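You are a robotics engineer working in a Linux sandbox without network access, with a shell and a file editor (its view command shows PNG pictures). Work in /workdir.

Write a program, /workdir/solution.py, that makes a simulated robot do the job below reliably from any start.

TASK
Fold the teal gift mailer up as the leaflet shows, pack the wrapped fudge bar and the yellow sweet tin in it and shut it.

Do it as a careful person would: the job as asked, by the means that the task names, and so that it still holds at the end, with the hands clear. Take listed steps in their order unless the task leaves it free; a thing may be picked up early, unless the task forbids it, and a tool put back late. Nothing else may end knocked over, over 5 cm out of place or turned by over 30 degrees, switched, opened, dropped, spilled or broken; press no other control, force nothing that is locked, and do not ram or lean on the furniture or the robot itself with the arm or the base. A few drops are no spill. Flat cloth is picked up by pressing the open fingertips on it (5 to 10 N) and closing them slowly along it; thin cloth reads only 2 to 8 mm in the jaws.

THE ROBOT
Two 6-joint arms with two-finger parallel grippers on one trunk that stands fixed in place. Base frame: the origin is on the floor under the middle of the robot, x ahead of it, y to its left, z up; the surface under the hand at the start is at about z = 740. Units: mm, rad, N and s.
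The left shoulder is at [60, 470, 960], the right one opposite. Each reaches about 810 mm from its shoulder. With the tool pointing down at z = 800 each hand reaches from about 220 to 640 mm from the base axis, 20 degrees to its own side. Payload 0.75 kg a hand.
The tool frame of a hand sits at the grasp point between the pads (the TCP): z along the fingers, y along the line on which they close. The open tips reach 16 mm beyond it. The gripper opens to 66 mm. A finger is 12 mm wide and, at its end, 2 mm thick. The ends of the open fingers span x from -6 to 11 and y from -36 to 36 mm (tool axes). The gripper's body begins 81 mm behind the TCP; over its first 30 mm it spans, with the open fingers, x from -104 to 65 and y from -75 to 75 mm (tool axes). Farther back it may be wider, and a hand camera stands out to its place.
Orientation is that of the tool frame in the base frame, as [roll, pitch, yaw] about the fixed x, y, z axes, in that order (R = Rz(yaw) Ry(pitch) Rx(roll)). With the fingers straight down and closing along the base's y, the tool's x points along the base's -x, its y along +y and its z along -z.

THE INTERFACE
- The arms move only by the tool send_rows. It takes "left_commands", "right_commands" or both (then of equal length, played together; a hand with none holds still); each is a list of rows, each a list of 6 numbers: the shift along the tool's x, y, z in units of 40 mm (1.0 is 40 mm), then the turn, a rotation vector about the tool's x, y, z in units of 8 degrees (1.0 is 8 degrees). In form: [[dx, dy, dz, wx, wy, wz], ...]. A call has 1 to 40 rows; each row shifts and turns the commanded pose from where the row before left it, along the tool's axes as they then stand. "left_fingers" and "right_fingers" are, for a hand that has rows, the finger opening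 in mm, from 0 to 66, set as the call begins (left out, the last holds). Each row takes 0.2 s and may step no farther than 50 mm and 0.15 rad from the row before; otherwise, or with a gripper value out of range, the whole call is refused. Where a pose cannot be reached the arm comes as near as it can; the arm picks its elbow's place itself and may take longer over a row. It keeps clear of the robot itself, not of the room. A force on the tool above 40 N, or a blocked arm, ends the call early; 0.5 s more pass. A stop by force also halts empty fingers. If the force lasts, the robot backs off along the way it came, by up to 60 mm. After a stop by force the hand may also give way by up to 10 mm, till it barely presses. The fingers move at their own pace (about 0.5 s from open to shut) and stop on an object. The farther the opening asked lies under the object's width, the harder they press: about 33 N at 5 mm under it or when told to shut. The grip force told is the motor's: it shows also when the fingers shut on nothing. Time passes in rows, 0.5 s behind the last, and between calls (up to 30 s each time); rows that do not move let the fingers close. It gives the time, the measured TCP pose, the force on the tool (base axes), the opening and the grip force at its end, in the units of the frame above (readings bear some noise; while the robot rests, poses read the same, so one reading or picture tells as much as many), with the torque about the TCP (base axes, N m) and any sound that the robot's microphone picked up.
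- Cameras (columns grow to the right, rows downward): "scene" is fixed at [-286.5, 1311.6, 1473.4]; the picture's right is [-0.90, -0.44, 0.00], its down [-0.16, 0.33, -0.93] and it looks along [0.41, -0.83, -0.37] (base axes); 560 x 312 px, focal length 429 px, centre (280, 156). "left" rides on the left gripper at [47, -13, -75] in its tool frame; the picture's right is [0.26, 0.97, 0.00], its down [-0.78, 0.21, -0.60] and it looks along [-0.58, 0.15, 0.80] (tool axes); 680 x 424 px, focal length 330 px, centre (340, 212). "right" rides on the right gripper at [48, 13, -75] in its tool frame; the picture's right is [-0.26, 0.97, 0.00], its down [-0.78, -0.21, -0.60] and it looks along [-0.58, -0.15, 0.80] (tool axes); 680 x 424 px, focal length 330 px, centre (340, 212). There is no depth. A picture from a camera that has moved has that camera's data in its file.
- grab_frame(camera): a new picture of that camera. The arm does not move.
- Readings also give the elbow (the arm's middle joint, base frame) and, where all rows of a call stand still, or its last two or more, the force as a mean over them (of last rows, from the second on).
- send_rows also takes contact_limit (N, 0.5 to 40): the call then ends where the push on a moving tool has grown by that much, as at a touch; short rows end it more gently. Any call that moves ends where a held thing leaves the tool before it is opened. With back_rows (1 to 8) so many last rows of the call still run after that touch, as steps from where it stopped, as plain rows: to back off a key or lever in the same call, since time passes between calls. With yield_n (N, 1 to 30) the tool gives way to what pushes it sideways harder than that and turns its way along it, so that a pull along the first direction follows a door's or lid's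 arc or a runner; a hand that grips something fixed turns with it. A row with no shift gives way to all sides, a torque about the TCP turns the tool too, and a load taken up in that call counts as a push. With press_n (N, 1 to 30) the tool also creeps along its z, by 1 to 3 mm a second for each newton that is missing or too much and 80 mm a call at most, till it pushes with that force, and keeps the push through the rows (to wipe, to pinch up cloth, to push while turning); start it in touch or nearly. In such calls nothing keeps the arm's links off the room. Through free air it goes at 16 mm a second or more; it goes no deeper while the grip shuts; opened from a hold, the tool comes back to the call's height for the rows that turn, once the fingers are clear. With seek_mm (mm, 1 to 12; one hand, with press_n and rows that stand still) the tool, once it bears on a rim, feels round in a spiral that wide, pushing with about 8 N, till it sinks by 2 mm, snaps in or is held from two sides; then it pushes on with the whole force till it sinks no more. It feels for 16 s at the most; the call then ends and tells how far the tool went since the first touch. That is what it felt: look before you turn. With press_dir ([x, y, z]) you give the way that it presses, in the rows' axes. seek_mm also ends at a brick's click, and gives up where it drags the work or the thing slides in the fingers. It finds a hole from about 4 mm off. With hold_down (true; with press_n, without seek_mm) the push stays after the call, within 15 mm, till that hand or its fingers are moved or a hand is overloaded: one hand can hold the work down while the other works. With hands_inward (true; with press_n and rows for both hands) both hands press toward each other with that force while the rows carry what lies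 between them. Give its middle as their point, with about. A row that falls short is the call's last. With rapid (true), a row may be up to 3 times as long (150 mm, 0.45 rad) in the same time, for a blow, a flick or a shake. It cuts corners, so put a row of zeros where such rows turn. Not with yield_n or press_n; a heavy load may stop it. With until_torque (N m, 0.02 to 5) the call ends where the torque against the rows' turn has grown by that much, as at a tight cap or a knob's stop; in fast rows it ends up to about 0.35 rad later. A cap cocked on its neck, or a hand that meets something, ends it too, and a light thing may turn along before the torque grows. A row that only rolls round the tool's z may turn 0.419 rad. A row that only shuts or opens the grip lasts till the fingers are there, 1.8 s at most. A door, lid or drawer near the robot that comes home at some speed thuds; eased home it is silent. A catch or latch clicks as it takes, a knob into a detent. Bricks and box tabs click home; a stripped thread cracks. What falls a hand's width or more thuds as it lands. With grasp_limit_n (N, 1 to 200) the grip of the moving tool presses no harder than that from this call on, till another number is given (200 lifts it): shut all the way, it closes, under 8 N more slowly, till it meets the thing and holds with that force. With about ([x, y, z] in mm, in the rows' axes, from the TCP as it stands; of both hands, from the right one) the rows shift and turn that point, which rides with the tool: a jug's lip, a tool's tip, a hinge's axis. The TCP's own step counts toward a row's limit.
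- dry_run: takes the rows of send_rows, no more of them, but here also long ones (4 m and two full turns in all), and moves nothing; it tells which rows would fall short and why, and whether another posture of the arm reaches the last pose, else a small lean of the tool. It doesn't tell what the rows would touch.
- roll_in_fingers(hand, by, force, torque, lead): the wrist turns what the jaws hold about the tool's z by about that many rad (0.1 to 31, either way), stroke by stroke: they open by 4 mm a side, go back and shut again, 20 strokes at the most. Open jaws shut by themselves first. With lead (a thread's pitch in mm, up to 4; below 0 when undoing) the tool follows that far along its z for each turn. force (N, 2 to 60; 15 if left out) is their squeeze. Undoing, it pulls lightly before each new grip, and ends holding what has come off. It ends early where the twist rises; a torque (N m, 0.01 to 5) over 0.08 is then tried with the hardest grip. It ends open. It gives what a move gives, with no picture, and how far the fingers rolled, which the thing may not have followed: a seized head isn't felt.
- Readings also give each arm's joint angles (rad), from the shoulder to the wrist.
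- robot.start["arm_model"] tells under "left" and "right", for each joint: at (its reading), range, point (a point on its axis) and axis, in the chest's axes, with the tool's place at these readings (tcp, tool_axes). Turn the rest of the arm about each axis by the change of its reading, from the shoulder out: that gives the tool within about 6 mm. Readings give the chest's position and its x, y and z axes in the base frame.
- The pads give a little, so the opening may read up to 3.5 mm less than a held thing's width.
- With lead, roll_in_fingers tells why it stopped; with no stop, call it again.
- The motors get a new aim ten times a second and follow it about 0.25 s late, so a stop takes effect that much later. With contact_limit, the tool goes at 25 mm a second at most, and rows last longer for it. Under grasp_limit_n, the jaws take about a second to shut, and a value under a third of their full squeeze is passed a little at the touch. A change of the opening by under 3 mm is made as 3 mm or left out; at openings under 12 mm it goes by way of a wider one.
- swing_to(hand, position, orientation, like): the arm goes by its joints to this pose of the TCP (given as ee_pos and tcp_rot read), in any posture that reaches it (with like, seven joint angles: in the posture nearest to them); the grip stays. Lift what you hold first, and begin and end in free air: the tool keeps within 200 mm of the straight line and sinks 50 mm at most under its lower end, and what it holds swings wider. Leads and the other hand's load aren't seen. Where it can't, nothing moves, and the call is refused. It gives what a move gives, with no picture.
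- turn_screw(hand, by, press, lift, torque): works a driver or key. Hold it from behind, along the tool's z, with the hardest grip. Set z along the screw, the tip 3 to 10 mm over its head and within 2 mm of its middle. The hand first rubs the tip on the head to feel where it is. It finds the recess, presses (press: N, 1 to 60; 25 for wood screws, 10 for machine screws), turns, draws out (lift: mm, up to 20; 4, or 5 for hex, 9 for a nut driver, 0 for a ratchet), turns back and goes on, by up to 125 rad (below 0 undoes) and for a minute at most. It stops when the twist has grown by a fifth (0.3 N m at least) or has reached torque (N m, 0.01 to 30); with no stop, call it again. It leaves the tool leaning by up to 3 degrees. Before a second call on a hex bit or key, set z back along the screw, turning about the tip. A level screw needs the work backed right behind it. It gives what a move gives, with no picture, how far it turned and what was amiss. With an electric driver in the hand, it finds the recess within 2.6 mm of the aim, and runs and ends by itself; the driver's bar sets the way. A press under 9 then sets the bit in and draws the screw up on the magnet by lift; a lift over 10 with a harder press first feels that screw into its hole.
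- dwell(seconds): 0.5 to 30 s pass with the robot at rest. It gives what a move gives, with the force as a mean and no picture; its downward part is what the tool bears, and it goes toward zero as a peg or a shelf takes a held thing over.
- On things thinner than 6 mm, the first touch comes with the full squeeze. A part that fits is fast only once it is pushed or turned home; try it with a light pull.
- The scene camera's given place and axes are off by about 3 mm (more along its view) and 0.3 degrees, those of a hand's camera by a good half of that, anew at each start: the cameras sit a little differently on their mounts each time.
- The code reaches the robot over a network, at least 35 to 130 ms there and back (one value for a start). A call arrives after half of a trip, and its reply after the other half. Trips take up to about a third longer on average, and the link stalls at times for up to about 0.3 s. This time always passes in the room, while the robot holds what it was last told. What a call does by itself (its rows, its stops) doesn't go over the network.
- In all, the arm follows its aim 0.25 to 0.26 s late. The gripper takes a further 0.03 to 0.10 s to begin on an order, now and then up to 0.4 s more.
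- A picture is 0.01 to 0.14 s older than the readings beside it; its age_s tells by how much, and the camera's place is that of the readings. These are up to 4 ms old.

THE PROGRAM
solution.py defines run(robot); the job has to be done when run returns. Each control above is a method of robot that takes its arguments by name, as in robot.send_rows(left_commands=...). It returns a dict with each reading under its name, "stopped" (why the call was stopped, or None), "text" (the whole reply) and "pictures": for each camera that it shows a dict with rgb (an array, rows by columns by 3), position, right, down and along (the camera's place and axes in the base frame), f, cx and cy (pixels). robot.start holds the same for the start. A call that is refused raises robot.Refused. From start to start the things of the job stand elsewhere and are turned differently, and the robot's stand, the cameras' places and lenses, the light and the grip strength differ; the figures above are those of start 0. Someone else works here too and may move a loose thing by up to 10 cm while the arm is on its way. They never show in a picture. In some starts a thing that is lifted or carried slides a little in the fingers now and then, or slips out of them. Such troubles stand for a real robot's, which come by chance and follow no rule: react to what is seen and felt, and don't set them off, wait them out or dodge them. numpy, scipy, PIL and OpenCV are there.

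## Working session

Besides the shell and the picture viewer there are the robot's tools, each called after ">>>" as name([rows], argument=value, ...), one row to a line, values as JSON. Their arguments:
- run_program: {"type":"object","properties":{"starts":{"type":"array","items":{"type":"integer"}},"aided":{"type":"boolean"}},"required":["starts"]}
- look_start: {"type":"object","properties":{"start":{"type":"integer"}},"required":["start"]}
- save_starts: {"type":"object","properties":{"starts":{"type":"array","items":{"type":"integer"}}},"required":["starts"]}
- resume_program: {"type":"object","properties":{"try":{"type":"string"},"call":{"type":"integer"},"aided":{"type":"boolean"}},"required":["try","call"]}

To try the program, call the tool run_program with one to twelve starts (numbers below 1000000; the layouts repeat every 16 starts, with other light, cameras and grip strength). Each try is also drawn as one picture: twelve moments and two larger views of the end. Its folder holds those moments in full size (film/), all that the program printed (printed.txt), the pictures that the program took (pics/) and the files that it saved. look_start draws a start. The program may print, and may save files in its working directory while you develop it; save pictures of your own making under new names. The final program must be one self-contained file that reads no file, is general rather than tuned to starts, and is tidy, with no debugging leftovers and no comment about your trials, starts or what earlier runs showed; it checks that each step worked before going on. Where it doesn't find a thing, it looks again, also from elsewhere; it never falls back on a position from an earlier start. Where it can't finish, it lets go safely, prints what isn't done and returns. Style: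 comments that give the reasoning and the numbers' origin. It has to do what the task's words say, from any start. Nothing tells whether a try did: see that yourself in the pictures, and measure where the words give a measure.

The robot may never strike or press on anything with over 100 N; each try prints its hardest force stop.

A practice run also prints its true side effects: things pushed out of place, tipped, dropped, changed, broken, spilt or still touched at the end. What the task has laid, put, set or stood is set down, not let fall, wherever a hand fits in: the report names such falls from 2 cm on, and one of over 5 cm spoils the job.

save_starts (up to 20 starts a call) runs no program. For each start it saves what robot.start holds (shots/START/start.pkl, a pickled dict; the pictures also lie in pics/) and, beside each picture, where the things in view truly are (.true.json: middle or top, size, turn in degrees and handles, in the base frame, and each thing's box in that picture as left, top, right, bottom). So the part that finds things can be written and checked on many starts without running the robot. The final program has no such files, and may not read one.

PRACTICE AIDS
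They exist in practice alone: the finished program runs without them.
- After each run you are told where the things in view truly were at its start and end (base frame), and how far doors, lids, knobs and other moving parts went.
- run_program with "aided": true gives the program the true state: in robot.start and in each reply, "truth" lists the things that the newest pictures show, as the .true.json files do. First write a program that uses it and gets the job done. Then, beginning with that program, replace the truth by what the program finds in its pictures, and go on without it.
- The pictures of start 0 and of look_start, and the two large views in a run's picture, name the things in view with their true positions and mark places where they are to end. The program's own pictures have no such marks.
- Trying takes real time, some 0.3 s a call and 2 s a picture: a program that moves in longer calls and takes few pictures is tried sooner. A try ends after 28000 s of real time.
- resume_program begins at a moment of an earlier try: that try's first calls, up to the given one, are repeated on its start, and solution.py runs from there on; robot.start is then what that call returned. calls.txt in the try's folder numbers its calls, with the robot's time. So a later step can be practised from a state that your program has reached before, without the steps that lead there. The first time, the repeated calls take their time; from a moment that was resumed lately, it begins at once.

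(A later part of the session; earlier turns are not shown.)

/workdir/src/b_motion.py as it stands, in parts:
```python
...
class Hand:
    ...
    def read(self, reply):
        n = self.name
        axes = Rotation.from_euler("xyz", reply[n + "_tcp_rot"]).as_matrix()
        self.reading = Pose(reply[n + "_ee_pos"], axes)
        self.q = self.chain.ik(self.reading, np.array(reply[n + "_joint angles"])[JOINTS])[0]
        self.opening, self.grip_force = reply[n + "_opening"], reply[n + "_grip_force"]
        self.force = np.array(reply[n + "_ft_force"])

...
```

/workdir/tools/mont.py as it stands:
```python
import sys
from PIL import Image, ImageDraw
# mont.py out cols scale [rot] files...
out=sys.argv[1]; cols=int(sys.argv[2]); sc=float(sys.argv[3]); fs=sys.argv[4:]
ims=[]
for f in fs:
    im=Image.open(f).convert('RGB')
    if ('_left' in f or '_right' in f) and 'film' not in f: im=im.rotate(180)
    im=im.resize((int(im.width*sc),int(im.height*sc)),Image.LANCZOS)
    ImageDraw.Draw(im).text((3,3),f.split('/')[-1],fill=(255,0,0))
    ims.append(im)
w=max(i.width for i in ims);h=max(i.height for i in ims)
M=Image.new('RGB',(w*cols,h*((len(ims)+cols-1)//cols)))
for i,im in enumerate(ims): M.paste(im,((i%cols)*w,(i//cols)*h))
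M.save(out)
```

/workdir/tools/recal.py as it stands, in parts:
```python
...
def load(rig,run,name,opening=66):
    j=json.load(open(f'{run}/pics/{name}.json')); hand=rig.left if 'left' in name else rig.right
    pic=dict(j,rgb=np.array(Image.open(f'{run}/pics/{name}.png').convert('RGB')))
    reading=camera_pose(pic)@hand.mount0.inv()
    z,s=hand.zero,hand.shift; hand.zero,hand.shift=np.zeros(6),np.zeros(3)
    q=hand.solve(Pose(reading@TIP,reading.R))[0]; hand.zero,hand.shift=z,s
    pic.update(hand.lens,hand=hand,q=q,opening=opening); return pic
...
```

```bash
cd /workdir && cat src/e_model.py src/f_route.py src/dev.py; cat m.sh build.py
```

```text
# ---------------------------------------------------------------- the mailer as hinged panels
# Creases and outlines are measured in rectified pictures of the flat blank. A side panel's name
# carries its side: 1 is left, -1 is right.

WALL, SIDE, EAR = 53.5, 88.3, 85.0       # creases of front and back wall (x), side walls and ears (y)
HEIGHT, LID = 60.7, 103.5                # from the floor's crease to the lid's, and on to the tuck flap's
WING = 76.7                              # creases of the lid's wings (y)


def make_panels():
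    """name: (parent, a point of the crease, the direction away from it, outline), all on the flat blank."""
    def whole(half):
        return half + [(x, -y) for x, y in half[::-1]]

    panels = {
        "floor": (None, (0, 0), (1, 0), whole([(WALL, SIDE), (-WALL, SIDE)])),
        "front": ("floor", (-WALL, 0), (-1, 0), whole([(-WALL, EAR), (-114.2, EAR), (-114.2, 10), (-107, 7), (-104, 1)])),
        "back": ("floor", (WALL, 0), (1, 0), whole([(114.2, EAR), (WALL, EAR)])),
        "lid": ("back", (114.2, 0), (1, 0), whole([(217.7, WING), (114.2, WING)])),
        "tuck": ("lid", (217.7, 0), (1, 0),
                 whole([(272, 50), (270.3, 58), (265.6, 65.1), (258.4, 69.8), (250, 71.5), (217.7, 71.5)])),
    }
    ear = [(56.5, EAR), (112, EAR), (111, 109), (97.5, 133), (60, 133), (56.5, 129)]
    sides = {
        "outer": ("floor", SIDE, [(-54.3, SIDE), (54.3, SIDE), (54.3, 149.3), (-54.3, 149.3)]),
        "top": ("outer", 149.3, [(-50.3, 149.3), (50.3, 149.3), (50.3, 156.1), (-50.3, 156.1)]),
        "inner": ("top", 156.1, [(-50.3, 156.1), (50.3, 156.1), (48, 215), (-48, 215)]),
        "front ear": ("front", EAR, [(-x, y) for x, y in ear]),
        "back ear": ("back", EAR, ear),
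        "wing": ("lid", WING, [(117.5, WING), (211.5, WING), (194, 128), (161.5, 128), (150, 120.5), (140, 113),
                               (130, 103), (122, 91), (118, 80)]),
    }
    for side in (1, -1):
        for name, (parent, crease, outline) in sides.items():
            panels[name, side] = (parent if parent in panels else (parent, side), (0, side * crease), (0, side),
                                  [(x, side * y) for x, y in outline])
    return {name: (parent, vec(*point, CARD / 2), vec(*out, 0), np.array([(x, y, CARD / 2) for x, y in outline]))
            for name, (parent, point, out, outline) in panels.items()}


PANELS = make_panels()
HINGES = list(PANELS)[1:]


class Mailer:
    """Where the mailer stands, and how far each panel is folded up from its parent (degrees)."""

    def __init__(self, pose, angles=None):
        self.pose = pose
        self.angles = dict.fromkeys(HINGES, 0.0)
        self.angles.update(angles or {})

    def folded(self, angles):
        return Mailer(self.pose, {**self.angles, **angles})

    def frame(self, name):
        """The pose that takes a panel's points on the flat blank to where they are now."""
        parent = PANELS[name][0]
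        return self.frame(parent) @ self.hinge(name) if parent else self.pose

    def frames(self):
        """The frames of all panels, as arrays of origins and of axes."""
        found = {"floor": self.pose}
        for name in HINGES:
            found[name] = found[PANELS[name][0]] @ self.hinge(name)
        return np.array([f.p for f in found.values()]), np.array([f.R for f in found.values()])

    def hinge(self, name):
        _, crease, out, _ = PANELS[name]
        turn = rot(vec(out[1], -out[0], 0) * np.radians(self.angles[name]))
        return Pose(crease - turn @ crease, turn)

    def on(self, name, radius, along=0.0, off=0.0):
        """A point of a panel: so far from its crease, along the crease's x or y, and off its outer face."""
        _, crease, out, _ = PANELS[name]
        return self.frame(name) @ (crease + out * radius + np.abs(np.cross(out, UP)) * along - UP * (off + CARD / 2))


# ---------------------------------------------------------------- ways through free air

def block(x, y, z, pose=Pose((0, 0, 0), np.eye(3))):
    """An obstacle: its inverse frame and its lower and upper corner."""
    return (pose.inv(), *np.array([x, y, z], float).T)


FAR = 2000
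ROOM = [      # measured in the cameras' pictures, with about 20 mm to spare
    block((-FAR, FAR), (-FAR, FAR), (0, TABLE + 20)),                          # the work top with what lies on it
    block((-FAR, 180), (-FAR, FAR), (0, 850)),                                 # the robot's platform
    block((745, FAR), (-FAR, FAR), (0, FAR)),                                  # the wall
    block((680, FAR), (225, FAR), (0, 885)),                                   # the window sill
    block((0, FAR), (-FAR, -305), (-FAR, 340), Pose((400, 0, TABLE), ry(31))),     # the leaflet's corner
]
FAST = 170                                     # mm/s; 0.136 rad a row where a radian counts as 250 mm
LEVER = vec(450, 500, 400, 150, 220, 100)      # mm that the hand sweeps for a radian of each joint


def balls(hand, q, opening):
    """Centres and radii of balls that cover a hand and its arm, from the task sheet's measures."""
    tool, joints, _ = hand.chain.links(q + hand.zero)
    parts = [(2, sign * (opening / 2 + y), z, r) for sign in (1, -1)
             for y, z, r in ((1, 11, 6), (4, 0, 8), (8, -16, 13), (12, -36, 19), (16, -60, 26))]
    parts += [(-4, y, -96, 29) for y in (-56, -28, 0, 28, 56)]
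    parts += [(0, 0, -145, 40), (0, 0, -200, 40), (-81, 0, -110, 36), (-45, 0, -120, 22)]
    parts += [(53, -13 * hand.side, -86, 20)]
    parts = np.array(parts, float)
    arm = np.vstack([np.linspace(joints[4], joints[2], 7)[1:], np.linspace(joints[2], joints[1], 5)[1:-1]])
    return np.vstack([tool @ parts[:, :3], arm]) + hand.shift, np.r_[parts[:, 3], [35] * len(arm)]


def body(hand):
    """The balls of an arm where it is told to be."""
    return balls(hand, hand.aim, hand.opening)


def obstacles(box):
    """The room and the mailer's panels, as arrays for clearance()."""
    blocks = list(ROOM)
    for name in PANELS if box else ():
        outline = PANELS[name][3]
        blocks.append((box.frame(name).inv(), outline.min(0), outline.max(0)))
    return [np.array(column) for column in zip(*((b.R, b.p, lo, hi) for b, lo, hi in blocks))]


def apart(own, other):
    """The least distance between two arms' balls."""
    return (np.linalg.norm(own[0][:, None] - other[0], axis=2) - own[1][:, None] - other[1]).min()


def clearance(own, blocks, other):
    """The least distance of an arm's balls from the blocks and from the other arm's balls."""
    centres, radii = own
    R, p, lo, hi = blocks
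    local = R @ centres.T + p[..., None]
    outside = np.maximum(lo[..., None] - local, local - hi[..., None])
    distance = np.linalg.norm(np.maximum(outside, 0), axis=1) + np.minimum(outside.max(1), 0)
    return min((distance - radii).min(), apart(own, other) - 10)


def has_room(rig, hand, tip, margin):
    """Whether the open hand reaches a pose with a margin to everything."""
    return hand.reaches(tip) and clearance(
        balls(hand, hand.solve(tip)[0], 66), obstacles(rig.box), body(rig.other(hand))) > margin


def route(rig, hand, tip, opening):
    """Key poses to tip that keep a margin from everything: a random tree search in joint space."""
    goal, err = hand.solve(tip)
    if err > 3:
        raise Failed("the %s hand cannot reach %s" % (hand.name, np.round(tip.p)))
    blocks, other = obstacles(rig.box), body(rig.other(hand))
    ends = np.array([hand.aim, goal])
    margin = 25 if rig.box else 50            # till the mailer is found, the arms are not calibrated either
    room = np.array([clearance(balls(hand, q, opening), blocks, other) for q in ends])

    def length(d):
        return np.linalg.norm(d * LEVER, axis=-1)

    def linked(a, b):
        for u in random.permutation(np.linspace(0, 1, int(length(b - a) / 15) + 2)[1:]):
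            q = a + (b - a) * u
            needed = min(margin, *(room - 2 + 0.12 * length(ends - q)))      # near its ends, as tight as they are
            if clearance(balls(hand, q, opening), blocks, other) < needed:
                return False
        return True

    def nearest(tree, q):
        return tree[int(np.argmin(length(np.array([way[-1] for way in tree]) - q)))]

    random = np.random.default_rng(0)
    trees, found = [[[q]] for q in ends], linked(*ends) and list(ends)
    for i in range(0 if found else 3000):
        q = ends[0] + (ends[1] - ends[0]) * random.uniform(-0.1, 1.1)
        q = np.clip(q + random.normal(size=6) * vec(0.4, 0.35, 0.45, 0.4, 0.4, 0.5), *hand.easy)
        way = nearest(trees[i % 2], q)
        q = way[-1] + (q - way[-1]) * min(1, random.uniform(30, 200) / length(q - way[-1]))
        if linked(way[-1], q):
            trees[i % 2].append(way + [q])
            rest = nearest(trees[1 - i % 2], q)
            if linked(q, rest[-1]):
                found = (way + [q] + rest[::-1])[::1 - 2 * (i % 2)]
                break
    if not found:
        raise Failed("no free way for the %s hand" % hand.name)
    poses = []
    while len(found) > 1:                     # cut the corners that can be cut
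        last = next(k for k in range(len(found) - 1, 0, -1) if k == 1 or linked(found[0], found[k]))
        count = int(np.abs(found[last] - found[0]).max() / 0.08) + 2
        poses += [hand.tip(q) for q in np.linspace(found[0], found[last], count)[1:]]
        found = found[last:]
    return poses[:-1] + [tip]


def travel(rig, poses, fingers=None, rest=1):
    """Through free air to {hand: pose}, one hand after the other; an idle hand that is in the way is parked."""
    fingers = fingers or {}

    def blocked(hand):
        other = rig.other(hand)
        return apart(balls(hand, hand.solve(poses[hand])[0], 66), balls(other, other.aim, 66)) < 40

    order = sorted(poses, key=blocked)
    first = rig.other(order[0])
    if blocked(order[0]) and not first.holds:
        rig.move({first: route(rig, first, parked(first), first.opening)}, FAST, free=True)
    for hand in order:
        opening = {hand: fingers[hand]} if hand in fingers else {}
        if not opening and max(hand.goal().gap(poses[hand])) < 0.1:
            continue
        way = route(rig, hand, poses[hand], max([hand.opening, *opening.values()]))
        rig.move({hand: way}, FAST, opening, free=True, rest=rest)


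def park(rig):
    travel(rig, {hand: parked(hand) for hand in rig.hands})


def back_off(rig, hand):
    """After trouble: take the load off, set down what is carried, open a little and draw back."""
    rig.move({hand: hand.tip()}, 60)
    # only the bar and the tin are over 30 wide; they are lowered till the hand lags by 5 mm, which is a few N
    while hand.grip_force > 1.5 and hand.opening > 30 and hand.error()[2] < 5 and hand.tip().p[2] > TABLE + 8:
        rig.move({hand: hand.goal().moved(-UP * 4)}, 40, rest=1)
    rig.grip({hand: min(hand.opening + 14, 66)}, 2, grasp_limit_n=200)
    hand.holds = None
    for distance in (80, 40):
        if hand.reaches(backed(hand.goal(), distance)) and hand.goal().p[2] < TABLE + 200:
            rig.move({hand: backed(hand.goal(), distance).moved(UP * 10)}, 80)
            break


def withdraw(rig, hands):
    """Back off with each hand, whatever becomes of the other."""
    for hand in hands:
        with suppress(Failed):
            back_off(rig, hand)


def attempt(rig, *actions):
    """Do actions in turn and tell whether they ran to their end; if not, hands that hold nothing are drawn back."""
    try:
        for action in actions:
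            action()
    except Failed:
        withdraw(rig, [hand for hand in rig.hands if not hand.holds])
        return False
    return True


# ======== development harness
import pickle, copy, os
MOCK = False
CHEAT = False
LOG = []
def note(*a): LOG.append(' '.join(str(x) for x in a))
np.set_printoptions(suppress=True, linewidth=200, precision=1)
SHORT = {'front wall':'FW','back wall':'BW','lid':'LID','tuck flap':'TF','outer wall':'O','wall top':'T','inner wall':'I','front ear':'FE','back ear':'BE','lid wing':'W'}
ORDER = 'FW BW LID TF lO lT lI lFE lBE lW rO rT rI rFE rBE rW'.split()
class Spy:
    """counts calls, keeps the state after each for resuming, logs the truth"""
    def __init__(s, robot, n=0):
        s.robot, s.start, s.Refused, s.n, s.states, s.rig, s.truth, s.log, s.pics = robot, robot.start, robot.Refused, n, {}, None, robot.start.get('truth'), [], []
    def __getattr__(s, name):
        f = getattr(s.robot, name)
        def call(**k):
            r = f(**k); s.n += 1
            if r.get('truth'): s.truth = r['truth']
            if r.get('stopped'): note('   STOP', s.n, r['stopped'][:150])
            for line in r['text'].splitlines():
                if any(w in line for w in ('sound', 'heard', 'short', 'click', 'thud', 'micro')): note('   ', s.n, line[:200])
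            s.log.append((s.n, name, dict({a: b for a, b in r.items() if a not in ('pictures', 'text')}, cmd={h.name: (h.command.p, h.command.R, h.aim.copy(), h.way.copy(), h.sag.copy()) for h in s.rig.hands})))
            return r
        return call
def angles(truth):
    out = {}
    for t in truth or []:
        if 'now' in t:
            n = t['name'].replace('teal gift mailer ', ''); p = ''
            if n.startswith(('left', 'right')): p, n = n[0], n.split(' ', 1)[1]
            out[p + SHORT[n]] = t['now']
    return out
def true_box(truth):
    m = [t for t in truth or [] if t['name'] == 'teal gift mailer']
    return m[0] if m else None
def say(rig, tag='', box=None, hands=()):
    s = rig.robot; a = angles(s.truth); m = true_box(s.truth)
    line = '%d %s' % (s.n, tag)
    for h in hands: line += ' %s%s e%s' % (h.name[0], (box.inv() @ h.tip().p).round().astype(int), (box.R.T @ h.error()).round().astype(int))
    seen = s.__dict__.setdefault('seen', {}); new = [k for k in ORDER if k in a and abs(a[k] - seen.get(k, 0)) > 1]; seen.update({k: a[k] for k in new})
    line += ' | ' + ' '.join('%s %.0f' % (k, a[k]) for k in new)
    if m: line += ' | %d,%d,%d' % (m['centre'][0], m['centre'][1], m['yaw'] + 90) + (' tilt %s' % m['tilt'] if m['tilt'] else '')
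    note(line)
KEYS = {'FW':'front','BW':'back','LID':'lid','TF':'tuck'}
for _p,_s in (('l',1),('r',-1)):
    for _k,_n in (('O','outer'),('T','top'),('I','inner'),('FE','front ear'),('BE','back ear'),('W','wing')): KEYS[_p+_k]=(_n,_s)
ALONG = {'front ear':-84,'back ear':84,'wing':166}
def short(n):
    n = n.replace('teal gift mailer ', ''); p = ''
    if n.startswith(('left', 'right')): p, n = n[0], n.split(' ', 1)[1]
    return p + SHORT[n]
def true_mailer(truth, last):
    """the true mailer in the true base frame"""
    m = last.folded({KEYS[k]: v for k, v in angles(truth).items()}); m.pose = flat(0,0,0); A=[];B=[]
    known = {KEYS[k] for k in angles(truth)} | {'floor'}
    for t in truth:
        if t['name']=='teal gift mailer': A.append((0,0)); B.append(t['centre'][:2]); yaw=t['yaw']+90
        elif 'pivot' in t:
            n=KEYS[short(t['name'])]; p=PANELS[n][0]; ok=True
            while p: ok&=p in known; p=PANELS[p][0]
            if ok: A.append(m.on(n,0,ALONG.get(n[0],0),-CARD/2)[:2]); B.append(t['pivot'][:2])
    if len(A)<3: return None
    A,B=np.array(A,float),np.array(B,float); a,b=A-A.mean(0),B-B.mean(0)
    yaw=np.degrees(np.arctan2((a[:,0]*b[:,1]-a[:,1]*b[:,0]).sum(),(a*b).sum()))
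    m.pose=flat(*(B.mean(0)-rz(yaw)[:2,:2]@A.mean(0)),yaw); return m
def gauge(rig, pose):
    m = not MOCK and rig.robot.truth and true_mailer(rig.robot.truth, Mailer(pose))
    rig.right.gauge = pose @ m.pose.inv() if m else Pose((0,0,0), np.eye(3))
    note('gauge', rig.right.gauge.p.round(1), round(rig.right.gauge.yaw(), 1))
def true_thing(rig, word):
    for log in rig.robot.log[::-1]+[(0,0,rig.robot.start)]:
        for t in log[2].get('truth') or []:
            if word.split()[0] in t['name']: return rig.right.gauge @ flat(*t['centre'][:2], t['yaw'])
DONE = dict(first=0, done=[])
def skipped(rig, what): return what in DONE['done']
def mark(rig, name, **extra):
    s = rig.robot; DONE['first'] = extra.get('first', DONE['first']); DONE['done'] = DONE['done'] + [name]; extra = dict(DONE)
    s.states[name] = copy.deepcopy(dict(n=s.n, hands=[{k: (dict(v.__dict__) if isinstance(v, (Pose, Chain)) else v) for k, v in h.__dict__.items()} for h in rig.hands], extra=dict(extra, box=rig.box, things=rig.things)))
    note('mark', name, s.n)
def plain(x):
    if isinstance(x, Pose): return {'__pose__': (x.p, x.R)}
    if isinstance(x, Hand): return x.name
    if isinstance(x, Mailer): return {'__mailer__': (plain(x.pose), x.angles)}
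    if isinstance(x, dict): return {k: plain(v) for k, v in x.items()}
    if isinstance(x, (list, tuple)): return type(x)(plain(v) for v in x)
    return x
def unplain(x):
    if isinstance(x, dict) and '__mailer__' in x: return Mailer(unplain(x['__mailer__'][0]), x['__mailer__'][1])
    if isinstance(x, dict): return Pose(*x['__pose__']) if '__pose__' in x else {k: unplain(v) for k, v in x.items()}
    if isinstance(x, (list, tuple)): return type(x)(unplain(v) for v in x)
    return x
def restore(robot, st):
    rig = Rig.__new__(Rig); rig.robot = Spy(robot, st['n']); hs = []
    for d in st['hands']:
        h = Hand.__new__(Hand)
        for k, v in d.items():
            if k == 'chain': c = Chain.__new__(Chain); c.__dict__.update(v); v = c
            elif isinstance(v, dict) and set(v) == {'p', 'R'}: v = Pose(v['p'], v['R'])
            setattr(h, k, v)
        hs.append(h)
    rig.left, rig.right = rig.hands = tuple(hs); rig.clicks = 0; extra = dict(st['extra']); rig.box = extra.pop('box', None); rig.things = extra.pop('things', {}); DONE['done'] = extra.pop('done', [])
    return rig, extra
final_run = run
def run(robot):
    import traceback, base64
    if STATE: rig, extra = restore(robot, unplain(pickle.loads(base64.b64decode(STATE))))
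    else: rig, extra = Rig(Spy(robot)), {}
    rig.robot.rig = NOW['rig'] = rig
    try: experiment(rig, **extra)
    except Failed as e: note('FAILED', e, [(f.name, f.lineno) for f in traceback.extract_tb(e.__traceback__)][-5:]); print(LOG[-1])
    except Exception: note(traceback.format_exc()[-1500:]); print(LOG[-1][-300:])
    print('tries', sum(l.startswith('==') for l in LOG), 'trouble', sum('TROUBLE' in l for l in LOG))
    open('log.txt', 'w').write('\n'.join(LOG) + '\n')
    pickle.dump(plain(SIGHTS), open('sights.pkl', 'wb'))
    pickle.dump(plain(rig.robot.states), open('states.pkl', 'wb'))
    pickle.dump((rig.robot.log, rig.robot.pics), open('log.pkl', 'wb'))
def dwell(rig, s):
    if not MOCK: rig.take(rig.robot.dwell(seconds=s))
def things(rig, box):
    if MOCK: return
    for t in rig.robot.truth or []:
        if 'fudge' in t['name'] or 'tin' in t['name']:
            p = box.pose.inv() @ rig.right.gauge @ Pose(t['centre'], rz(t['yaw'])); note('     ', t['name'][-3:], p.p.round(), round(p.yaw()), t.get('tilt'))
SIGHTS = []
def keep(v):
    if not hasattr(v, 'kept'): v.kept = dict(png=cv2.imencode('.png', v.pic['rgb'])[1], lens={k: v.pic[k] for k in ('f','cx','cy')}, camera=(v.camera.p, v.camera.R), hidden=cv2.imencode('.png', v.hidden)[1])
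    return v.kept
def seen(rig, views, guesses, spread, x, wrong, sure):
    if MOCK: return
    m = rig.robot.truth and true_mailer(rig.robot.truth, mailer_of(x)); t = None
    names = ['x','y','yaw'] + [{v: k for k, v in KEYS.items()}[n] for n in HINGES]
    if m:
        m.pose = rig.right.gauge @ m.pose; t = state_of(m)
    SIGHTS.append(dict(n=rig.robot.n, views=[keep(v) for v in views], guesses=guesses, spread=spread, x=x, truth=t, known=list(angles(rig.robot.truth))))
    note(rig.robot.n, 'seen', len(views), '%.3f' % wrong, ' '.join('%s %.0f' % (names[k], x[k]) + ('(%+.0f)' % (x[k]-t[k]) if m and (k < 3 or names[k] in SIGHTS[-1]['known']) else '') + ('?' if sure[k] > 5 else '') for k in range(19) if k < 3 or spread[k] > 5 or (m and abs(x[k]-t[k]) > 4)))
def noted(rig, view, found):
    if MOCK: return
    SIGHTS.append(dict(n=rig.robot.n, views=[keep(view)], found=found, true={w: true_thing(rig, w) for w in THINGS} if rig.robot.truth else None))
    for k, p in found.items():
        t = rig.robot.truth and true_thing(rig, k)
        note(rig.robot.n, 'spot', k, p.p[:2].round(), round(p.yaw()), *([(p.p - t.p)[:2].round(1), round((p.yaw() - t.yaw() + 90) % 180 - 90)] if t else []))
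    if not found: note(rig.robot.n, 'spot none')

# ---- hooks round the program's own functions
import sys
NOW = {}
def hook(owner, name):
    def wrap(f):
        old = owner[name] if isinstance(owner, dict) else getattr(owner, name)
        new = lambda *a, **k: f(old, *a, **k)
        owner.__setitem__(name, new) if isinstance(owner, dict) else setattr(owner, name, new)
        return f
    return wrap
G = globals()
@hook(Rig, 'move')
def _move(old, rig, paths, *a, **k):
    f = sys._getframe(2); names = []
    while f: names.append((f.f_code.co_name, f.f_lineno - f.f_code.co_firstlineno)); f = f.f_back
    names = [n for n in names if n[0] not in ('<lambda>', '_move', 'grip')]
    try: return old(rig, paths, *a, **k)
    finally:
        if names[0][0] != 'travel' or angles(rig.robot.truth) and any(abs(v - rig.robot.__dict__.get('seen', {}).get(n, 0)) > 3 for n, v in angles(rig.robot.truth).items()):
            who = names[0] if names[0][0] not in ('place', 'press', 'let_go', 'pinch', 'travel') else (names[1][0] + '.' + names[0][0], names[1][1])
            say(rig, '%s:%d' % who + ''.join(' o%.1f' % h.opening for h in paths if 0.5 < h.opening < 65), rig.box.pose if rig.box else flat(0, 0, 0), list(paths))
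@hook(Failed, '__init__')
def _failed(old, self, what): note('TROUBLE', what); old(self, what)
@hook(G, 'until')
def _until(old, rig, what, actions, *a, **k):
    if skipped(rig, what): return
    old(rig, what, [lambda: note('==', what)] + actions, *a, **k); mark(rig, what)
@hook(G, 'fit_mailer')
def _fit(old, views, guesses, spread):
    wrong, x, doubt = old(views, guesses, spread); seen(NOW['rig'], views, guesses, spread, x, wrong, np.sqrt(np.diag(doubt))); return wrong, x, doubt
@hook(G, 'take_view')
def _view(old, rig, hand): NOW['view'] = old(rig, hand); return NOW['view']
@hook(G, 'spot_things')
def _spot(old, rig, hand): found = old(rig, hand); noted(rig, NOW['view'], found); return found
@hook(G, 'calibrate')
def _cal(old, hands, views): out = old(hands, views); note('calibration', len(views), round(out[1], 1)); return out
@hook(G, 'pack')
def _pack(old, rig, *a):
    try: old(rig, *a)
    finally: things(rig, rig.box)
@hook(G, 'to_site')
def _site(old, rig, site, shift, turn):
    if shift != 10 or not skipped(rig, 'bending the tuck flap'): old(rig, site, shift, turn)
def job(rig, first=0, last=99):
    for i, (name, stage) in enumerate(STAGES):
        if first <= i <= last:
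            if i: mark(rig, str(i), first=i)
            G[stage.__name__](rig)
            if not i: gauge(rig, rig.box.pose)
    travel(rig, {hand: parked(hand) for hand in rig.hands if not hand.holds})
#!/bin/bash
cd /workdir; ./build.py "$@" && python3 tools/mock.py ${ST:-13} 2>&1 | grep -a -o '!!.*\|.*Err.*\|.*Fail.*\|mock.*\|  File.*' | cut -c1-250 | awk '{k=$0; sub(/call [0-9]+/,"",k); if(k!=p) print; p=k}' | tail -30
#!/usr/bin/env python3
"""build.py exp.py [run mark]: solution.py = library + harness + experiment"""
import sys,glob,pickle,base64
src=''.join(open(f).read() for f in sorted(glob.glob('/workdir/src/[a-z]_*.py')))
if sys.argv[1]=='final':
    open('/workdir/solution.py','w').write(src); compile(src,'s','exec'); sys.exit()
state=''
if len(sys.argv)>2:
    d=glob.glob('/workdir/runs/'+sys.argv[2]+'*')[0]
    st=pickle.load(open(d+'/states.pkl','rb'))[sys.argv[3]]; state=base64.b64encode(pickle.dumps(st)).decode(); print('resume',d.split('/')[-1],st['n'])
open('/workdir/solution.py','w').write(src+open('/workdir/src/dev.py').read()+'STATE=%r\n'%state+open(sys.argv[1]).read())
compile(open('/workdir/solution.py').read(),'s','exec')
```

```bash
cd /workdir && ./build.py final && ls runs | tail -40 && grep -a "spot\|pick\|put_aside\|TROUBLE" runs/065_start102/log.txt | head -70
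```

```text
062_start12
062_start19
062_start21
062_start26
062_start29
062_start4
062_start6
062_start7
062_start8
062_start9
063_start12
063_start17
063_start18
063_start21
063_start23
063_start30
063_start31
063_start35
063_start42
063_start45
064_start100
064_start101
064_start102
064_start103
064_start104
064_start105
064_start106
064_start107
064_start108
064_start109
064_start110
064_start111
065_start101
065_start102
065_start105
065_start106
067_start102
068_start102
069_start102
070_start102
67 spot tin [470.  85.] 3 [ 3.7 -0.7] 1
67 spot fudge bar [336. 179.] -29 [ 2.  -0.7] -1
69 spot tin [470.  85.] 2 [ 4.  -0.9] 0
69 spot fudge bar [337. 179.] -28 [ 2.8 -0.8] 0
71 spot tin [471.  84.] 2 [ 4.8 -1.9] 0
71 spot fudge bar [341. 177.] -37 [ 6.1 -2.4] -9
72 pick.place:13 l[-20 351   3] e[-5  5 -2] |  | 368,-170,2
73 pick.place:13 l[-18 349   3] e[-3  3 -2] |  | 368,-170,2
74 pick.place:13 l[-16 347   4] e[ 0  0 -1] |  | 368,-170,2
75 pick.place:13 l[-16 347   4] e[ 0  1 -1] |  | 368,-170,2
76 pick:14 o37.1 l[-15 345   7] e[ 1 -1  2] |  | 368,-170,2
78 put_aside:6 l[-54 498  28] e[ 0  0 -1] |  | 368,-170,2
TROUBLE the fudge bar is not in the fingers
86 spot tin [471.  85.] 3 [ 4.1 -0.6] 1
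86 spot fudge bar [339. 180.] -37 [ 2.3 -0.8] -1
88 spot tin [471.  83.] 3 [ 4.7 -2.1] 1
88 spot fudge bar [342. 177.] -43 [ 5.1 -3.1] -7
89 pick.place:13 l[-15 349   5] e[0 2 0] |  | 368,-170,2
90 pick.place:13 l[-14 347   4] e[ 1  1 -1] |  | 368,-170,2
91 pick.place:13 l[-15 346   5] e[0 0 0] |  | 368,-170,2
92 pick:14 o37.1 l[-15 345   5] e[ 0 -1  0] |  | 368,-170,2
94 put_aside:6 l[-53 494  29] e[ 1 -5  0] |  | 368,-170,2
TROUBLE the fudge bar is not in the fingers
102 spot tin [470.  85.] 2 [ 3.7 -0.7] 0
102 spot fudge bar [337. 180.] -43 [ 1.9 -0.1] 0
104 spot tin [471.  84.] 2 [ 4.8 -1.9] 0
104 spot fudge bar [340. 178.] -50 [ 5.  -2.6] -8
105 pick.place:13 l[-16 347   5] e[0 0 0] |  | 368,-170,2
106 pick:14 o37.4 l[-15 348   5] e[1 1 0] |  | 368,-170,2
108 put_aside:6 l[-55 497  28] e[-1 -2 -1] |  | 368,-170,2
TROUBLE the fudge bar is not in the fingers
116 spot tin [471.  85.] 3 [ 4.1 -0.7] 1
116 spot fudge bar [337. 184.] -50 [ 2.1 -0.1] 0
118 spot tin [471.  83.] 2 [ 4.1 -2. ] 0
TROUBLE the fudge bar is no longer where it was
126 spot tin [470.  85.] 3 [ 3.7 -0.6] 1
126 spot fudge bar [337. 184.] -50 [ 1.8 -0.3] 0
128 spot tin [471.  83.] 3 [ 4.4 -2.1] 1
128 spot fudge bar [340. 181.] -56 [ 4.4 -3.6] -6
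129 pick.place:13 l[-17 352   4] e[-1  2 -1] |  | 368,-170,2
130 pick.place:13 l[-16 351   5] e[0 0 0] |  | 368,-170,2
131 pick:14 o37.1 l[-16 349   5] e[ 1 -1  0] |  | 368,-170,2
133 put_aside:6 l[-54 497  29] e[ 0 -1  0] |  | 368,-170,2
TROUBLE the fudge bar is not in the fingers
141 spot tin [471.  85.] 3 [ 4.3 -0.7] 1
141 spot fudge bar [338. 184.] -56 [ 2.4 -0. ] 0
143 spot tin [470.  84.] 3 [ 3.5 -1.7] 1
143 spot fudge bar [340. 179.] -57 [ 4.6 -5.3] -1
144 pick.place:13 l[-16 350   4] e[ 0  2 -1] |  | 368,-170,2
145 pick.place:13 l[-17 349   4] e[ 0  0 -1] |  | 368,-170,2
146 pick:14 o36.0 l[-16 349   5] e[1 0 0] |  | 368,-170,2
147 put_aside:6 o36.0 l[-55 497  27] e[-1 -2 -2] |  | 368,-170,2
148 put_aside:8 o36.0 l[-55 497   5] e[-1 -1  0] |  | 368,-170,2
149 put_aside:9 l[-56 498   4] e[-2 -1 -1] |  | 368,-170,2
150 put_aside:10 l[-56 497  53] e[-2 -1 -2] |  | 368,-170,2
152 spot fudge bar [292. 327.] 0 [ 2.7 -1.2] -1
154 spot tin [469.  84.] 3 [ 2.7 -1.6] 1
156 spot tin [470.  83.] 3 [ 3.2 -2. ] 1
157 pick.place:13 l[112 248   7] e[ 1 -2  2] |  | 368,-170,2
158 pick.place:13 l[111 249   4] e[ 0 -1 -1] |  | 368,-170,2
159 pick.place:13 l[110 250   4] e[-1  0 -1] |  | 368,-170,2
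160 pick.place:13 l[111 251   4] e[ 0  1 -1] |  | 368,-170,2
161 pick:14 o45.1 l[112 249   6] e[1 0 1] |  | 368,-170,2
162 put_aside:6 o45.1 l[-56 427  29] e[-1 -1  0] |  | 368,-170,2
163 put_aside:8 o45.1 l[-56 428   5] e[0 0 0] |  | 368,-170,2
164 put_aside:9 l[-56 428   5] e[0 0 0] |  | 368,-170,2
165 put_aside:10 l[-57 429  54] e[-1  1 -1] |  | 368,-170,2
167 spot tin [296. 259.] 0 [ 2.7 -1.3] 1
478 spot fudge bar [291. 328.] 0 [ 1.8 -0.8] -1
478 spot tin [296. 259.] 0 [ 2.5 -1.5] 1
```

```bash
cd /workdir && cat src/g_sight.py
```

```text
# ---------------------------------------------------------------- seeing the half-folded mailer
# The hinged model is laid over a picture and moved till its outline lies on the teal card's.
# Its state is x, y, yaw and the angle of each hinge.

def panel_rims(step=4.0):
    """Points along all panels' outlines, the outward direction at each, and its panel's number."""
    rows = []
    for k, (_, _, _, outline) in enumerate(PANELS.values()):
        turn = np.sign(np.cross(outline, np.roll(outline, -1, 0))[:, 2].sum())
        for a, b in zip(outline, np.roll(outline, -1, 0)):
            along = unit(b - a)
            rows += [(*a + along * u, *np.cross(along, UP) * turn, k)
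                     for u in np.arange(2, np.linalg.norm(b - a) - 1.9, step)]
    rows = np.array(rows)
    return rows[:, :3], rows[:, 3:6], rows[:, 6].astype(int)


def carried_by(name):
    return [name] + carried_by(PANELS[name][0]) if name else []


RIM, RIM_OUT, RIM_PANEL = panel_rims()
CORNERS = np.vstack([panel[3] for panel in PANELS.values()])
CORNER_PANEL = np.repeat(np.arange(len(PANELS)), [len(panel[3]) for panel in PANELS.values()])
CREASE, CREASE_AXIS = np.array([(crease, np.cross(out, UP)) for _, crease, out, _ in PANELS.values()]).swapaxes(0, 1)
MOVES = np.array([[hinge in carried_by(name) for hinge in HINGES] for name in PANELS])
CAMERA_SPREAD = np.full(6, 1.0)      # what calibration leaves of a camera's error, in the units of nudged()
POOR_FIT = 0.03                      # share of unexplained pixels; a true fit leaves under 0.01


def state_of(box):
    return np.r_[box.pose.p[:2], box.pose.yaw(), [box.angles[name] for name in HINGES]]


def mailer_of(x):
    return Mailer(flat(*x[:3]), dict(zip(HINGES, x[3:])))


def on_faces(points, panel, frames, eye):
    """Where points of the blank's middle plane lie on the face that their panel turns to the eye."""
    p, R = frames
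    side = np.sign(((eye - p) * R[:, :, 2]).sum(1) - CARD / 2)
    return np.einsum("nij,nj->ni", R[panel], points) + (p + R[:, :, 2] * side[:, None] * CARD / 2)[panel]


def at_pixels(image, uv, outside=0):
    return cv2.remap(image, np.atleast_2d(uv.astype("f4")).reshape(len(uv), -1, 2), None, cv2.INTER_LINEAR,
                     borderValue=outside).reshape(uv.shape[:-1] + image.shape[2:])


class View:
    """What a camera sees, or would see, from one pose; both grippers hide part of it."""

    def __init__(self, pic, camera, fingers, other):
        self.pic, self.camera, self.hidden = pic, camera, fingers.astype("u1")
        centres, radii = other
        for uv, depth, radius in zip(*project(centres, camera, pic), radii):
            if depth > radius:
                cv2.circle(self.hidden, uv.astype(int).tolist(), int(pic["f"] * (radius + 4) / depth), 1, -1)

    def develop(self):
        """Sort the picture into card, clearly not card, and too dark or hidden to tell."""
        self.soft = cv2.GaussianBlur(self.pic["rgb"].astype("f4"), (0, 0), 0.9)
        teal, bright, seen = tealness(self.soft), self.soft.max(-1), self.hidden == 0
        self.card, self.clear = (teal > 0.22) & (bright > 22) & seen, (teal < 0.04) & (bright > 50) & seen
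        self.votes = cv2.resize(self.clear.astype("f4") - self.card, None, fx=0.25, fy=0.25, interpolation=cv2.INTER_AREA)
        return self

    def shadow(self, frames, camera, shrink=1):
        """The pixels that the model covers."""
        uv = project(on_faces(CORNERS, CORNER_PANEL, frames, camera.p), camera, self.pic)[0]
        uv = np.clip(((uv + 0.5) / shrink - 0.5) * 16, -1e5, 1e5).astype("i4")
        mask = np.zeros(np.array(self.hidden.shape) // shrink, "u1")
        for k in range(len(PANELS)):
            cv2.fillPoly(mask, [uv[CORNER_PANEL == k]], 1, shift=4)
        return mask

    def mismatch(self, frames):
        """Pixels of background under the model, less those of card."""
        return 16 * float(self.votes[self.shadow(frames, self.camera, 4) > 0].sum())

    def outline(self, frames, camera):
        """The rim points on the model's outline: pixel, outward direction, and how far each
        moves that way for a unit of each number of the state and of the camera's nudge."""
        p, R = frames
        points = on_faces(RIM, RIM_PANEL, frames, camera.p)
        outward = np.einsum("nij,nj->ni", R[RIM_PANEL], RIM_OUT)
        uv, depth = project(points, camera, self.pic)
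        along = project(points + np.cross(outward, R[RIM_PANEL, :, 2]), camera, self.pic)[0] - uv
        across = along[:, ::-1] * (1, -1) / np.maximum(np.linalg.norm(along, axis=1), 1e-6)[:, None]
        across *= np.sign(((project(points + outward, camera, self.pic)[0] - uv) * across).sum(1))[:, None]
        line = uv[:, None] + across[:, None] * vec(-4, -2, 2.5, 5)[:, None]
        keep = (at_pixels(self.shadow(frames, camera), line) == (1, 1, 0, 0)).all(1)
        keep &= ~at_pixels(self.hidden, line, 1).any(1) & (depth > 50)
        points, uv, depth, across, panel = (a[keep] for a in (points, uv, depth, across, RIM_PANEL))
        middle = (self.pic["cx"], self.pic["cy"])
        pull = np.c_[across * self.pic["f"], -(across * (uv - middle)).sum(1)] @ camera.R.T / depth[:, None]
        moment = np.cross(points, pull)
        axes, creases = np.einsum("nij,nj->ni", R, CREASE_AXIS), np.einsum("nij,nj->ni", R, CREASE) + p
        axes[0], creases[0] = UP, p[0]
        turns = np.radians(moment @ axes.T + pull @ np.cross(creases, axes).T)
        turns[:, 1:] *= MOVES[panel]
        return uv, across, np.c_[pull[:, :2], turns], -np.c_[pull, np.cross(points - camera.p, pull) / 300]

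    def offsets(self, uv, across, reach):
        """How far outward from each pixel the card truly ends; nan where no end is seen within reach."""
        ticks = np.arange(-reach - 3, reach + 3.01, 0.5)
        grid = uv[:, None] + across[:, None] * ticks[:, None]
        line = at_pixels(self.soft, grid)
        teal, colour = tealness(line), line[..., 1:].mean(-1) - line[..., 0]
        # an end: the colour falls most steeply here, with card 3 px before and none 3 px after
        fall = colour[:, 4:-8] - colour[:, 8:-4]
        ends = (teal[:, :-12] > 0.2) & (teal[:, 12:] < 0.06) & (at_pixels(self.hidden, grid, 1)[:, 12:] == 0)
        peak = ends & (fall >= np.roll(fall, 1, 1)) & (fall > np.roll(fall, -1, 1)) & (fall > 10)
        peak[:, [0, -1]] = False
        best = np.argmin(np.where(peak, np.abs(ticks[6:-6]) - fall / 40, np.inf), 1)
        return np.where(peak.any(1), ticks[6:-6][best], np.nan)


def refine(views, x, prior, spread, reaches):
    """Gauss-Newton steps that lay the outline on the edges seen. Returns the state, the cameras and its spread."""
    size, x = len(x), np.r_[x, np.zeros(6 * len(views))]
    prior, spread = np.r_[prior, np.zeros(6 * len(views))], np.r_[spread, np.tile(CAMERA_SPREAD, len(views))]
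    for reach in reaches:
        frames, knowledge, pull = mailer_of(x).frames(), np.diag(spread ** -2), (prior - x) / spread ** 2
        for i, view in enumerate(views):
            own = np.r_[:size, size + 6 * i:size + 6 * i + 6]
            uv, across, by_state, by_camera = view.outline(frames, nudged(view.camera, x[own[size:]]))
            off = view.offsets(uv, across, reach) if len(uv) else np.zeros(0)
            jac, off = np.c_[by_state, by_camera][np.isfinite(off)], off[np.isfinite(off)]
            # errors along one edge go together, so each point counts as 2.5 px; far ones count less
            weight = 1 / 2.5 ** 2 / (1 + (3 * off / reach) ** 2)
            knowledge[np.ix_(own, own)] += jac.T * weight @ jac
            pull[own] += jac.T * weight @ off
        x = x + np.linalg.solve(knowledge, pull)
    cameras = [nudged(view.camera, nudge) for view, nudge in zip(views, x[size:].reshape(-1, 6))]
    return x[:size], cameras, np.linalg.inv(knowledge)[:size, :size]


def unexplained(views, x, cameras):
    """The share of pixels that speak against a state, leaving out a seam of 3 px along its outline."""
    frames, seam, wrong, right = mailer_of(x).frames(), np.ones((7, 7), "u1"), 0, 1
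    for view, camera in zip(views, cameras):
        mask = view.shadow(frames, camera)
        labels = ndi.label(view.card)[0]
        joined = np.isin(labels, np.unique(labels[mask > 0])) & view.card       # not the leaflet's drawings
        solid = cv2.morphologyEx(view.clear.astype("u1"), cv2.MORPH_OPEN, seam)    # nor cut edges and slots
        packed = flat(*x[:3]) @ np.mgrid[-50:51:100, -75:76:150, 0:23:22].reshape(3, -1).T      # nor what is packed
        cv2.fillConvexPoly(solid, cv2.convexHull(project(packed, camera, view.pic)[0].astype("i4")), 0)
        wrong += (cv2.erode(mask, seam) & solid).sum() + (joined & (cv2.dilate(mask, seam) == 0)).sum()
        right += (view.card & (mask > 0)).sum()
    return wrong / (wrong + right)


def fit_mailer(views, guesses, spread):
    """The state that best explains the views, from guesses at it; the first is the likeliest.

    Returns the share of unexplained pixels, the state and its covariance.
    """
    def mismatch(x):
        frames = mailer_of(x).frames()
        return sum(view.mismatch(frames) for view in views)

    def descend(x):
        for size in (16, 8, 4):
            for k in np.flatnonzero(spread > 4).tolist() * 2:
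                x = min((x + np.eye(len(x))[k] * size * u * (0.4 if k == 2 else 1) for u in (0, -1, 1)),
                        key=lambda y: mismatch(y) + 20 * (((y - guesses[0]) / spread) ** 2).sum())
        return x

    def polish(x):
        prior = x if np.hypot(*(x - guesses[0])[:2]) > 40 else guesses[0]
        x, cameras, doubt = refine(views, x, prior, spread, (12, 12, 8, 6, 4, 3, 3))
        return unexplained(views, x, cameras), x, doubt

    best = polish(guesses[0])
    if best[0] > 0.004:                # less than one ear's worth
        rivals = [polish(descend(x)) for x in guesses]
        best = min([best] + rivals, key=lambda found: found[0] + 0.002 * (found is not best))
    if best[0] > POOR_FIT:             # someone may have moved it, by up to 10 cm
        shifts = np.mgrid[-120:121:30, -120:121:30, -40:41:20].reshape(3, -1).T
        seeds = sorted((guesses[0] + np.pad(d, (0, len(HINGES))) for d in shifts), key=mismatch)
        best = min([best] + [polish(descend(x)) for x in seeds[:3]], key=lambda found: found[0])
    return best


def best_view(rig, hand, doubt, wanted, rival, tried):
    """A new pose whose picture would leave the least doubt about the wanted numbers of the state.

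    Card in front of card shows no outline, so it must also tell the model from a rival state.
    """
    frames, other, pic = rig.box.frames(), body(rig.other(hand)), dict(hand.lens, hand=hand, opening=66)
    corners = on_faces(CORNERS, CORNER_PANEL, frames, rig.box.pose.p)
    target, fingers, options = (corners.min(0) + corners.max(0)) / 2, finger_mask(pic), []
    for yaw in np.arange(-110, 31, 35) * hand.side:
        for pitch, roll in (-15, 0), (10, -25), (10, 25), (10, 0), (35, 0):
            pose = viewpoint(hand, target, rz(yaw) @ ry(pitch) @ rx(roll) @ DOWN, 310)      # the blank just fits in
            pose.p[0] = max(pose.p[0], 215)                                                # off the robot's chest
            q = hand.solve(pose)[0]
            camera = hand.camera(q)
            if has_room(rig, hand, pose, 25) and all(np.linalg.norm(camera.p - eye) > 60 for eye in tried):
                view = View(pic, camera, fingers, other)
                jac = np.hstack(view.outline(frames, camera)[2:]) / 2.5
                knowledge = jac.T @ jac + block_diag(np.linalg.inv(doubt), np.diag(CAMERA_SPREAD ** -2))
                unsure = np.log(np.diag(np.linalg.inv(knowledge))[wanted] + 0.5).sum()
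                differs = view.shadow(frames, camera, 4) != view.shadow(rival, camera, 4)
                telling = min(16 * (differs & (view.hidden[::4, ::4] == 0)).sum(), 1500)    # pixels; half an ear is plenty
                options.append((unsure - telling / 300 + np.abs(q - hand.aim).max() / 4, pose))
    if not options:
        raise Failed("the %s hand has no view of the mailer" % hand.name)
    return min(options, key=lambda option: option[0])[1]


def take_view(rig, hand):
    other, pic = rig.other(hand), rig.look(hand)
    return View(pic, hand.camera(pic["q"]), finger_mask(pic), balls(other, other.q, other.opening)).develop()


def inspect(rig, hand, expected=None, likely=True):
    """Look at the mailer after a step that should have brought some panels to the expected angles.

    Updates the model and returns its angles. Without likely, the step was cut short.
    """
    hand = rig.other(hand) if hand.holds else hand
    expected, other = expected or {}, rig.other(hand)
    before, after = state_of(rig.box), state_of(rig.box.folded(expected))
    changed = [3 + HINGES.index(name) for name in expected]
    # A step shoves the mailer by some 15 mm; a folded panel creeps by a few degrees, a flat one stays flat.
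    spread = np.r_[15, 15, 8, np.where(np.abs(after[3:]) < 0.5, 0.3, 3)]
    spread[changed] = 15
    guesses = [after, (after + before) / 2, before][::1 if likely else -1] if expected else [after]
    rig.box, rival = mailer_of(guesses[0]), mailer_of(guesses[-1]).frames()
    if not other.holds:
        attempt(rig, lambda: travel(rig, {other: parked(other)}))
    views, tried, doubt = [], [], np.diag(spread ** 2)
    for _ in range(6):
        pose = best_view(rig, hand, doubt, [0, 1, 2] + changed, rival, tried)
        tried.append(hand.camera(hand.solve(pose)[0]).p)
        if not attempt(rig, lambda: travel(rig, {hand: pose}, {hand: 66}, rest=3)):
            continue
        views = views[-1:] + [take_view(rig, hand)]        # older ones may be from before it was moved
        wrong, x, doubt = fit_mailer(views, guesses, spread)
        if wrong > POOR_FIT:
            doubt = np.diag(spread ** 2)
            continue
        rig.box, sure = mailer_of(x), np.sqrt(np.diag(doubt))
        if len(views) > 1 or (sure[:3].max() < 2.5 and (sure[changed] < 5).all()):
            return rig.box.angles
    raise Failed("the mailer could not be made out")
```

```bash
cd /workdir && cat > /tmp/closelook.py <<'E'
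import re,glob,numpy as np
rows=[]
for f in sorted(glob.glob('runs/06[0-5]_*/log.txt')):
    L=open(f,errors='ignore').read().splitlines()
    spots={}
    for i,l in enumerate(L):
        m=re.match(r'(\d+) spot (tin|fudge bar) \[(.*?)\] (-?\d+) \[(.*?)\] (-?\d+)',l)
        if m: spots.setdefault(m[2],[]).append((int(m[1]),[float(v) for v in m[5].split()],int(m[6])))
        m=re.match(r'(\d+) pick:14 o([\d.]+)',l)
        if m:
            n='tin' if float(m[2])>41 else 'fudge bar'
            s=spots.get(n,[])
            if len(s)>1:
                slip=any('TROUBLE' in x and 'fingers' in x for x in L[i+1:i+4])
                rows.append((f.split('/')[1],n,int(m[1]),float(m[2]),s[-2][1:],s[-1][1:],slip))
for n in ('fudge bar','tin'):
    r=[x for x in rows if x[1]==n]
    far=np.array([x[4][0]+[x[4][1]] for x in r]); near=np.array([x[5][0]+[x[5][1]] for x in r])
    print(n,len(r),'far',far.mean(0).round(1),far.std(0).round(1),np.abs(far).max(0),'near',near.mean(0).round(1),near.std(0).round(1),np.abs(near).max(0))
    for x in r:
        if x[6] or abs(x[5][1])>2 or abs(x[4][1])>2 or (n=='fudge bar' and x[3]>36.5): print('  ',x)
E
python3 /tmp/closelook.py
```

```text
fudge bar 35 far [ 1.  -0.5  0.2] [2.4 0.7 0.6] [6.3 1.9 1. ] near [ 2.1 -0.9 -1. ] [3.2 1.3 2.5] [8.1 5.3 9. ]
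   ('063_start35', 'fudge bar', 45, 36.0, ([-2.7, -0.5], -1), ([-3.1, -0.5], -3), False)
   ('063_start45', 'fudge bar', 44, 15.1, ([-0.6, 0.2], 0), ([0.5, 0.0], 0), True)
   ('063_start45', 'fudge bar', 384, 35.7, ([-0.5, -0.3], 1), ([1.0, 0.0], 0), True)
   ('065_start102', 'fudge bar', 76, 37.1, ([2.8, -0.8], 0), ([6.1, -2.4], -9), True)
   ('065_start102', 'fudge bar', 92, 37.1, ([2.3, -0.8], -1), ([5.1, -3.1], -7), True)
   ('065_start102', 'fudge bar', 106, 37.4, ([1.9, -0.1], 0), ([5.0, -2.6], -8), True)
   ('065_start102', 'fudge bar', 131, 37.1, ([1.8, -0.3], 0), ([4.4, -3.6], -6), True)
   ('065_start105', 'fudge bar', 411, 12.8, ([3.9, -0.7], 1), ([6.0, -0.4], 0), True)
tin 29 far [ 1.1 -0.7  0.1] [2.4 1.  0.6] [6. 3. 1.] near [ 1.6 -0.8  0.2] [3.  0.8 0.5] [7.6 2.4 1. ]
   ('065_start105', 'tin', 59, 45.2, ([2.8, -1.9], 1), ([4.2, -2.0], 0), True)
```

```bash
cd /workdir && ls runs/065_start102/pics | head -40; cat runs/065_start102/calls.txt | sed -n 66,80p | cut -c1-200
```

```text
000_left.json
000_left.png
000_right.json
000_right.png
000_scene.json
000_scene.png
003_right.json
003_right.png
006_right.json
006_right.png
009_right.json
009_right.png
011_right.json
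011_right.png
014_right.json
014_right.png
016_right.json
016_right.png
019_right.json
019_right.png
021_right.json
021_right.png
025_left.json
025_left.png
028_left.json
028_left.png
031_left.json
031_left.png
033_left.json
033_left.png
036_left.json
036_left.png
038_left.json
038_left.png
041_left.json
041_left.png
045_right.json
045_right.png
048_right.json
048_right.png
66 155.1 s send_rows
67 155.2 s grab_frame
68 156.8 s send_rows
69 156.8 s grab_frame
70 159.8 s send_rows
71 159.9 s grab_frame
72 162.4 s send_rows
73 163.2 s send_rows
74 164.0 s send_rows
75 164.8 s send_rows
76 168.7 s send_rows
77 170.8 s send_rows
78 172.6 s send_rows
79 173.4 s send_rows
80 174.6 s send_rows
```

```bash
cd /workdir && python3 tools/mont.py v/c1.png 2 1 runs/065_start102/pics/069_left.png runs/065_start102/pics/071_left.png runs/065_start102/pics/118_left.png runs/065_start102/pics/143_left.png
```

```text
Traceback (most recent call last):
  File "/workdir/tools/mont.py", line 7, in <module>
    im=Image.open(f).convert('RGB')
       ~~~~~~~~~~^^^
FileNotFoundError: [Errno 2] No such file or directory: 'runs/065_start102/pics/118_left.png'
```

View /workdir/v/c1.png

```text
The path /workdir/v/c1.png does not exist. Please provide a valid path.
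```

```bash
cd /workdir && ls runs/065_start102/pics/*.png | sed 's/.*\///' | tr '\n' ' ' | cut -c1-900; python3 - <<'E'
import pickle,cv2,numpy as np
S=pickle.load(open('/workdir/runs/065_start102/sights.pkl','rb'))
ims=[cv2.imdecode(s['views'][0]['png'],1)[...,::-1] for s in S if s['n'] in (69,71,118,143)]
cv2.imwrite('/workdir/v/c1.png',np.vstack([np.hstack(ims[:2]),np.hstack(ims[2:4])]))
E
```

```text
000_left.png 000_right.png 000_scene.png 003_right.png 006_right.png 009_right.png 011_right.png 014_right.png 016_right.png 019_right.png 021_right.png 025_left.png 028_left.png 031_left.png 033_left.png 036_left.png 038_left.png 041_left.png 045_right.png 048_right.png 050_right.png 053_right.png 055_right.png 058_right.png 060_right.png 063_right.png 067_left.png 069_left.png 071_left.png 074_left.png 076_left.png 079_left.png 081_left.png 085_left.png 087_left.png 089_left.png 107_left.png 109_left.png 125_left.png 127_left.png 141_left.png 143_left.png 152_left.png 154_left.png 168_left.png 171_left.png 181_left.png 183_left.png 185_left.png 197_left.png 201_right.png 208_right.png 221_right.png 232_right.png 246_left.png 263_right.png 277_right.png 294_right.png 302_right.png 321_right.png 339_right.png 341_right.png 351_left.png 362_left.png 364_left.png 373_left.png 379_left.png 
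```

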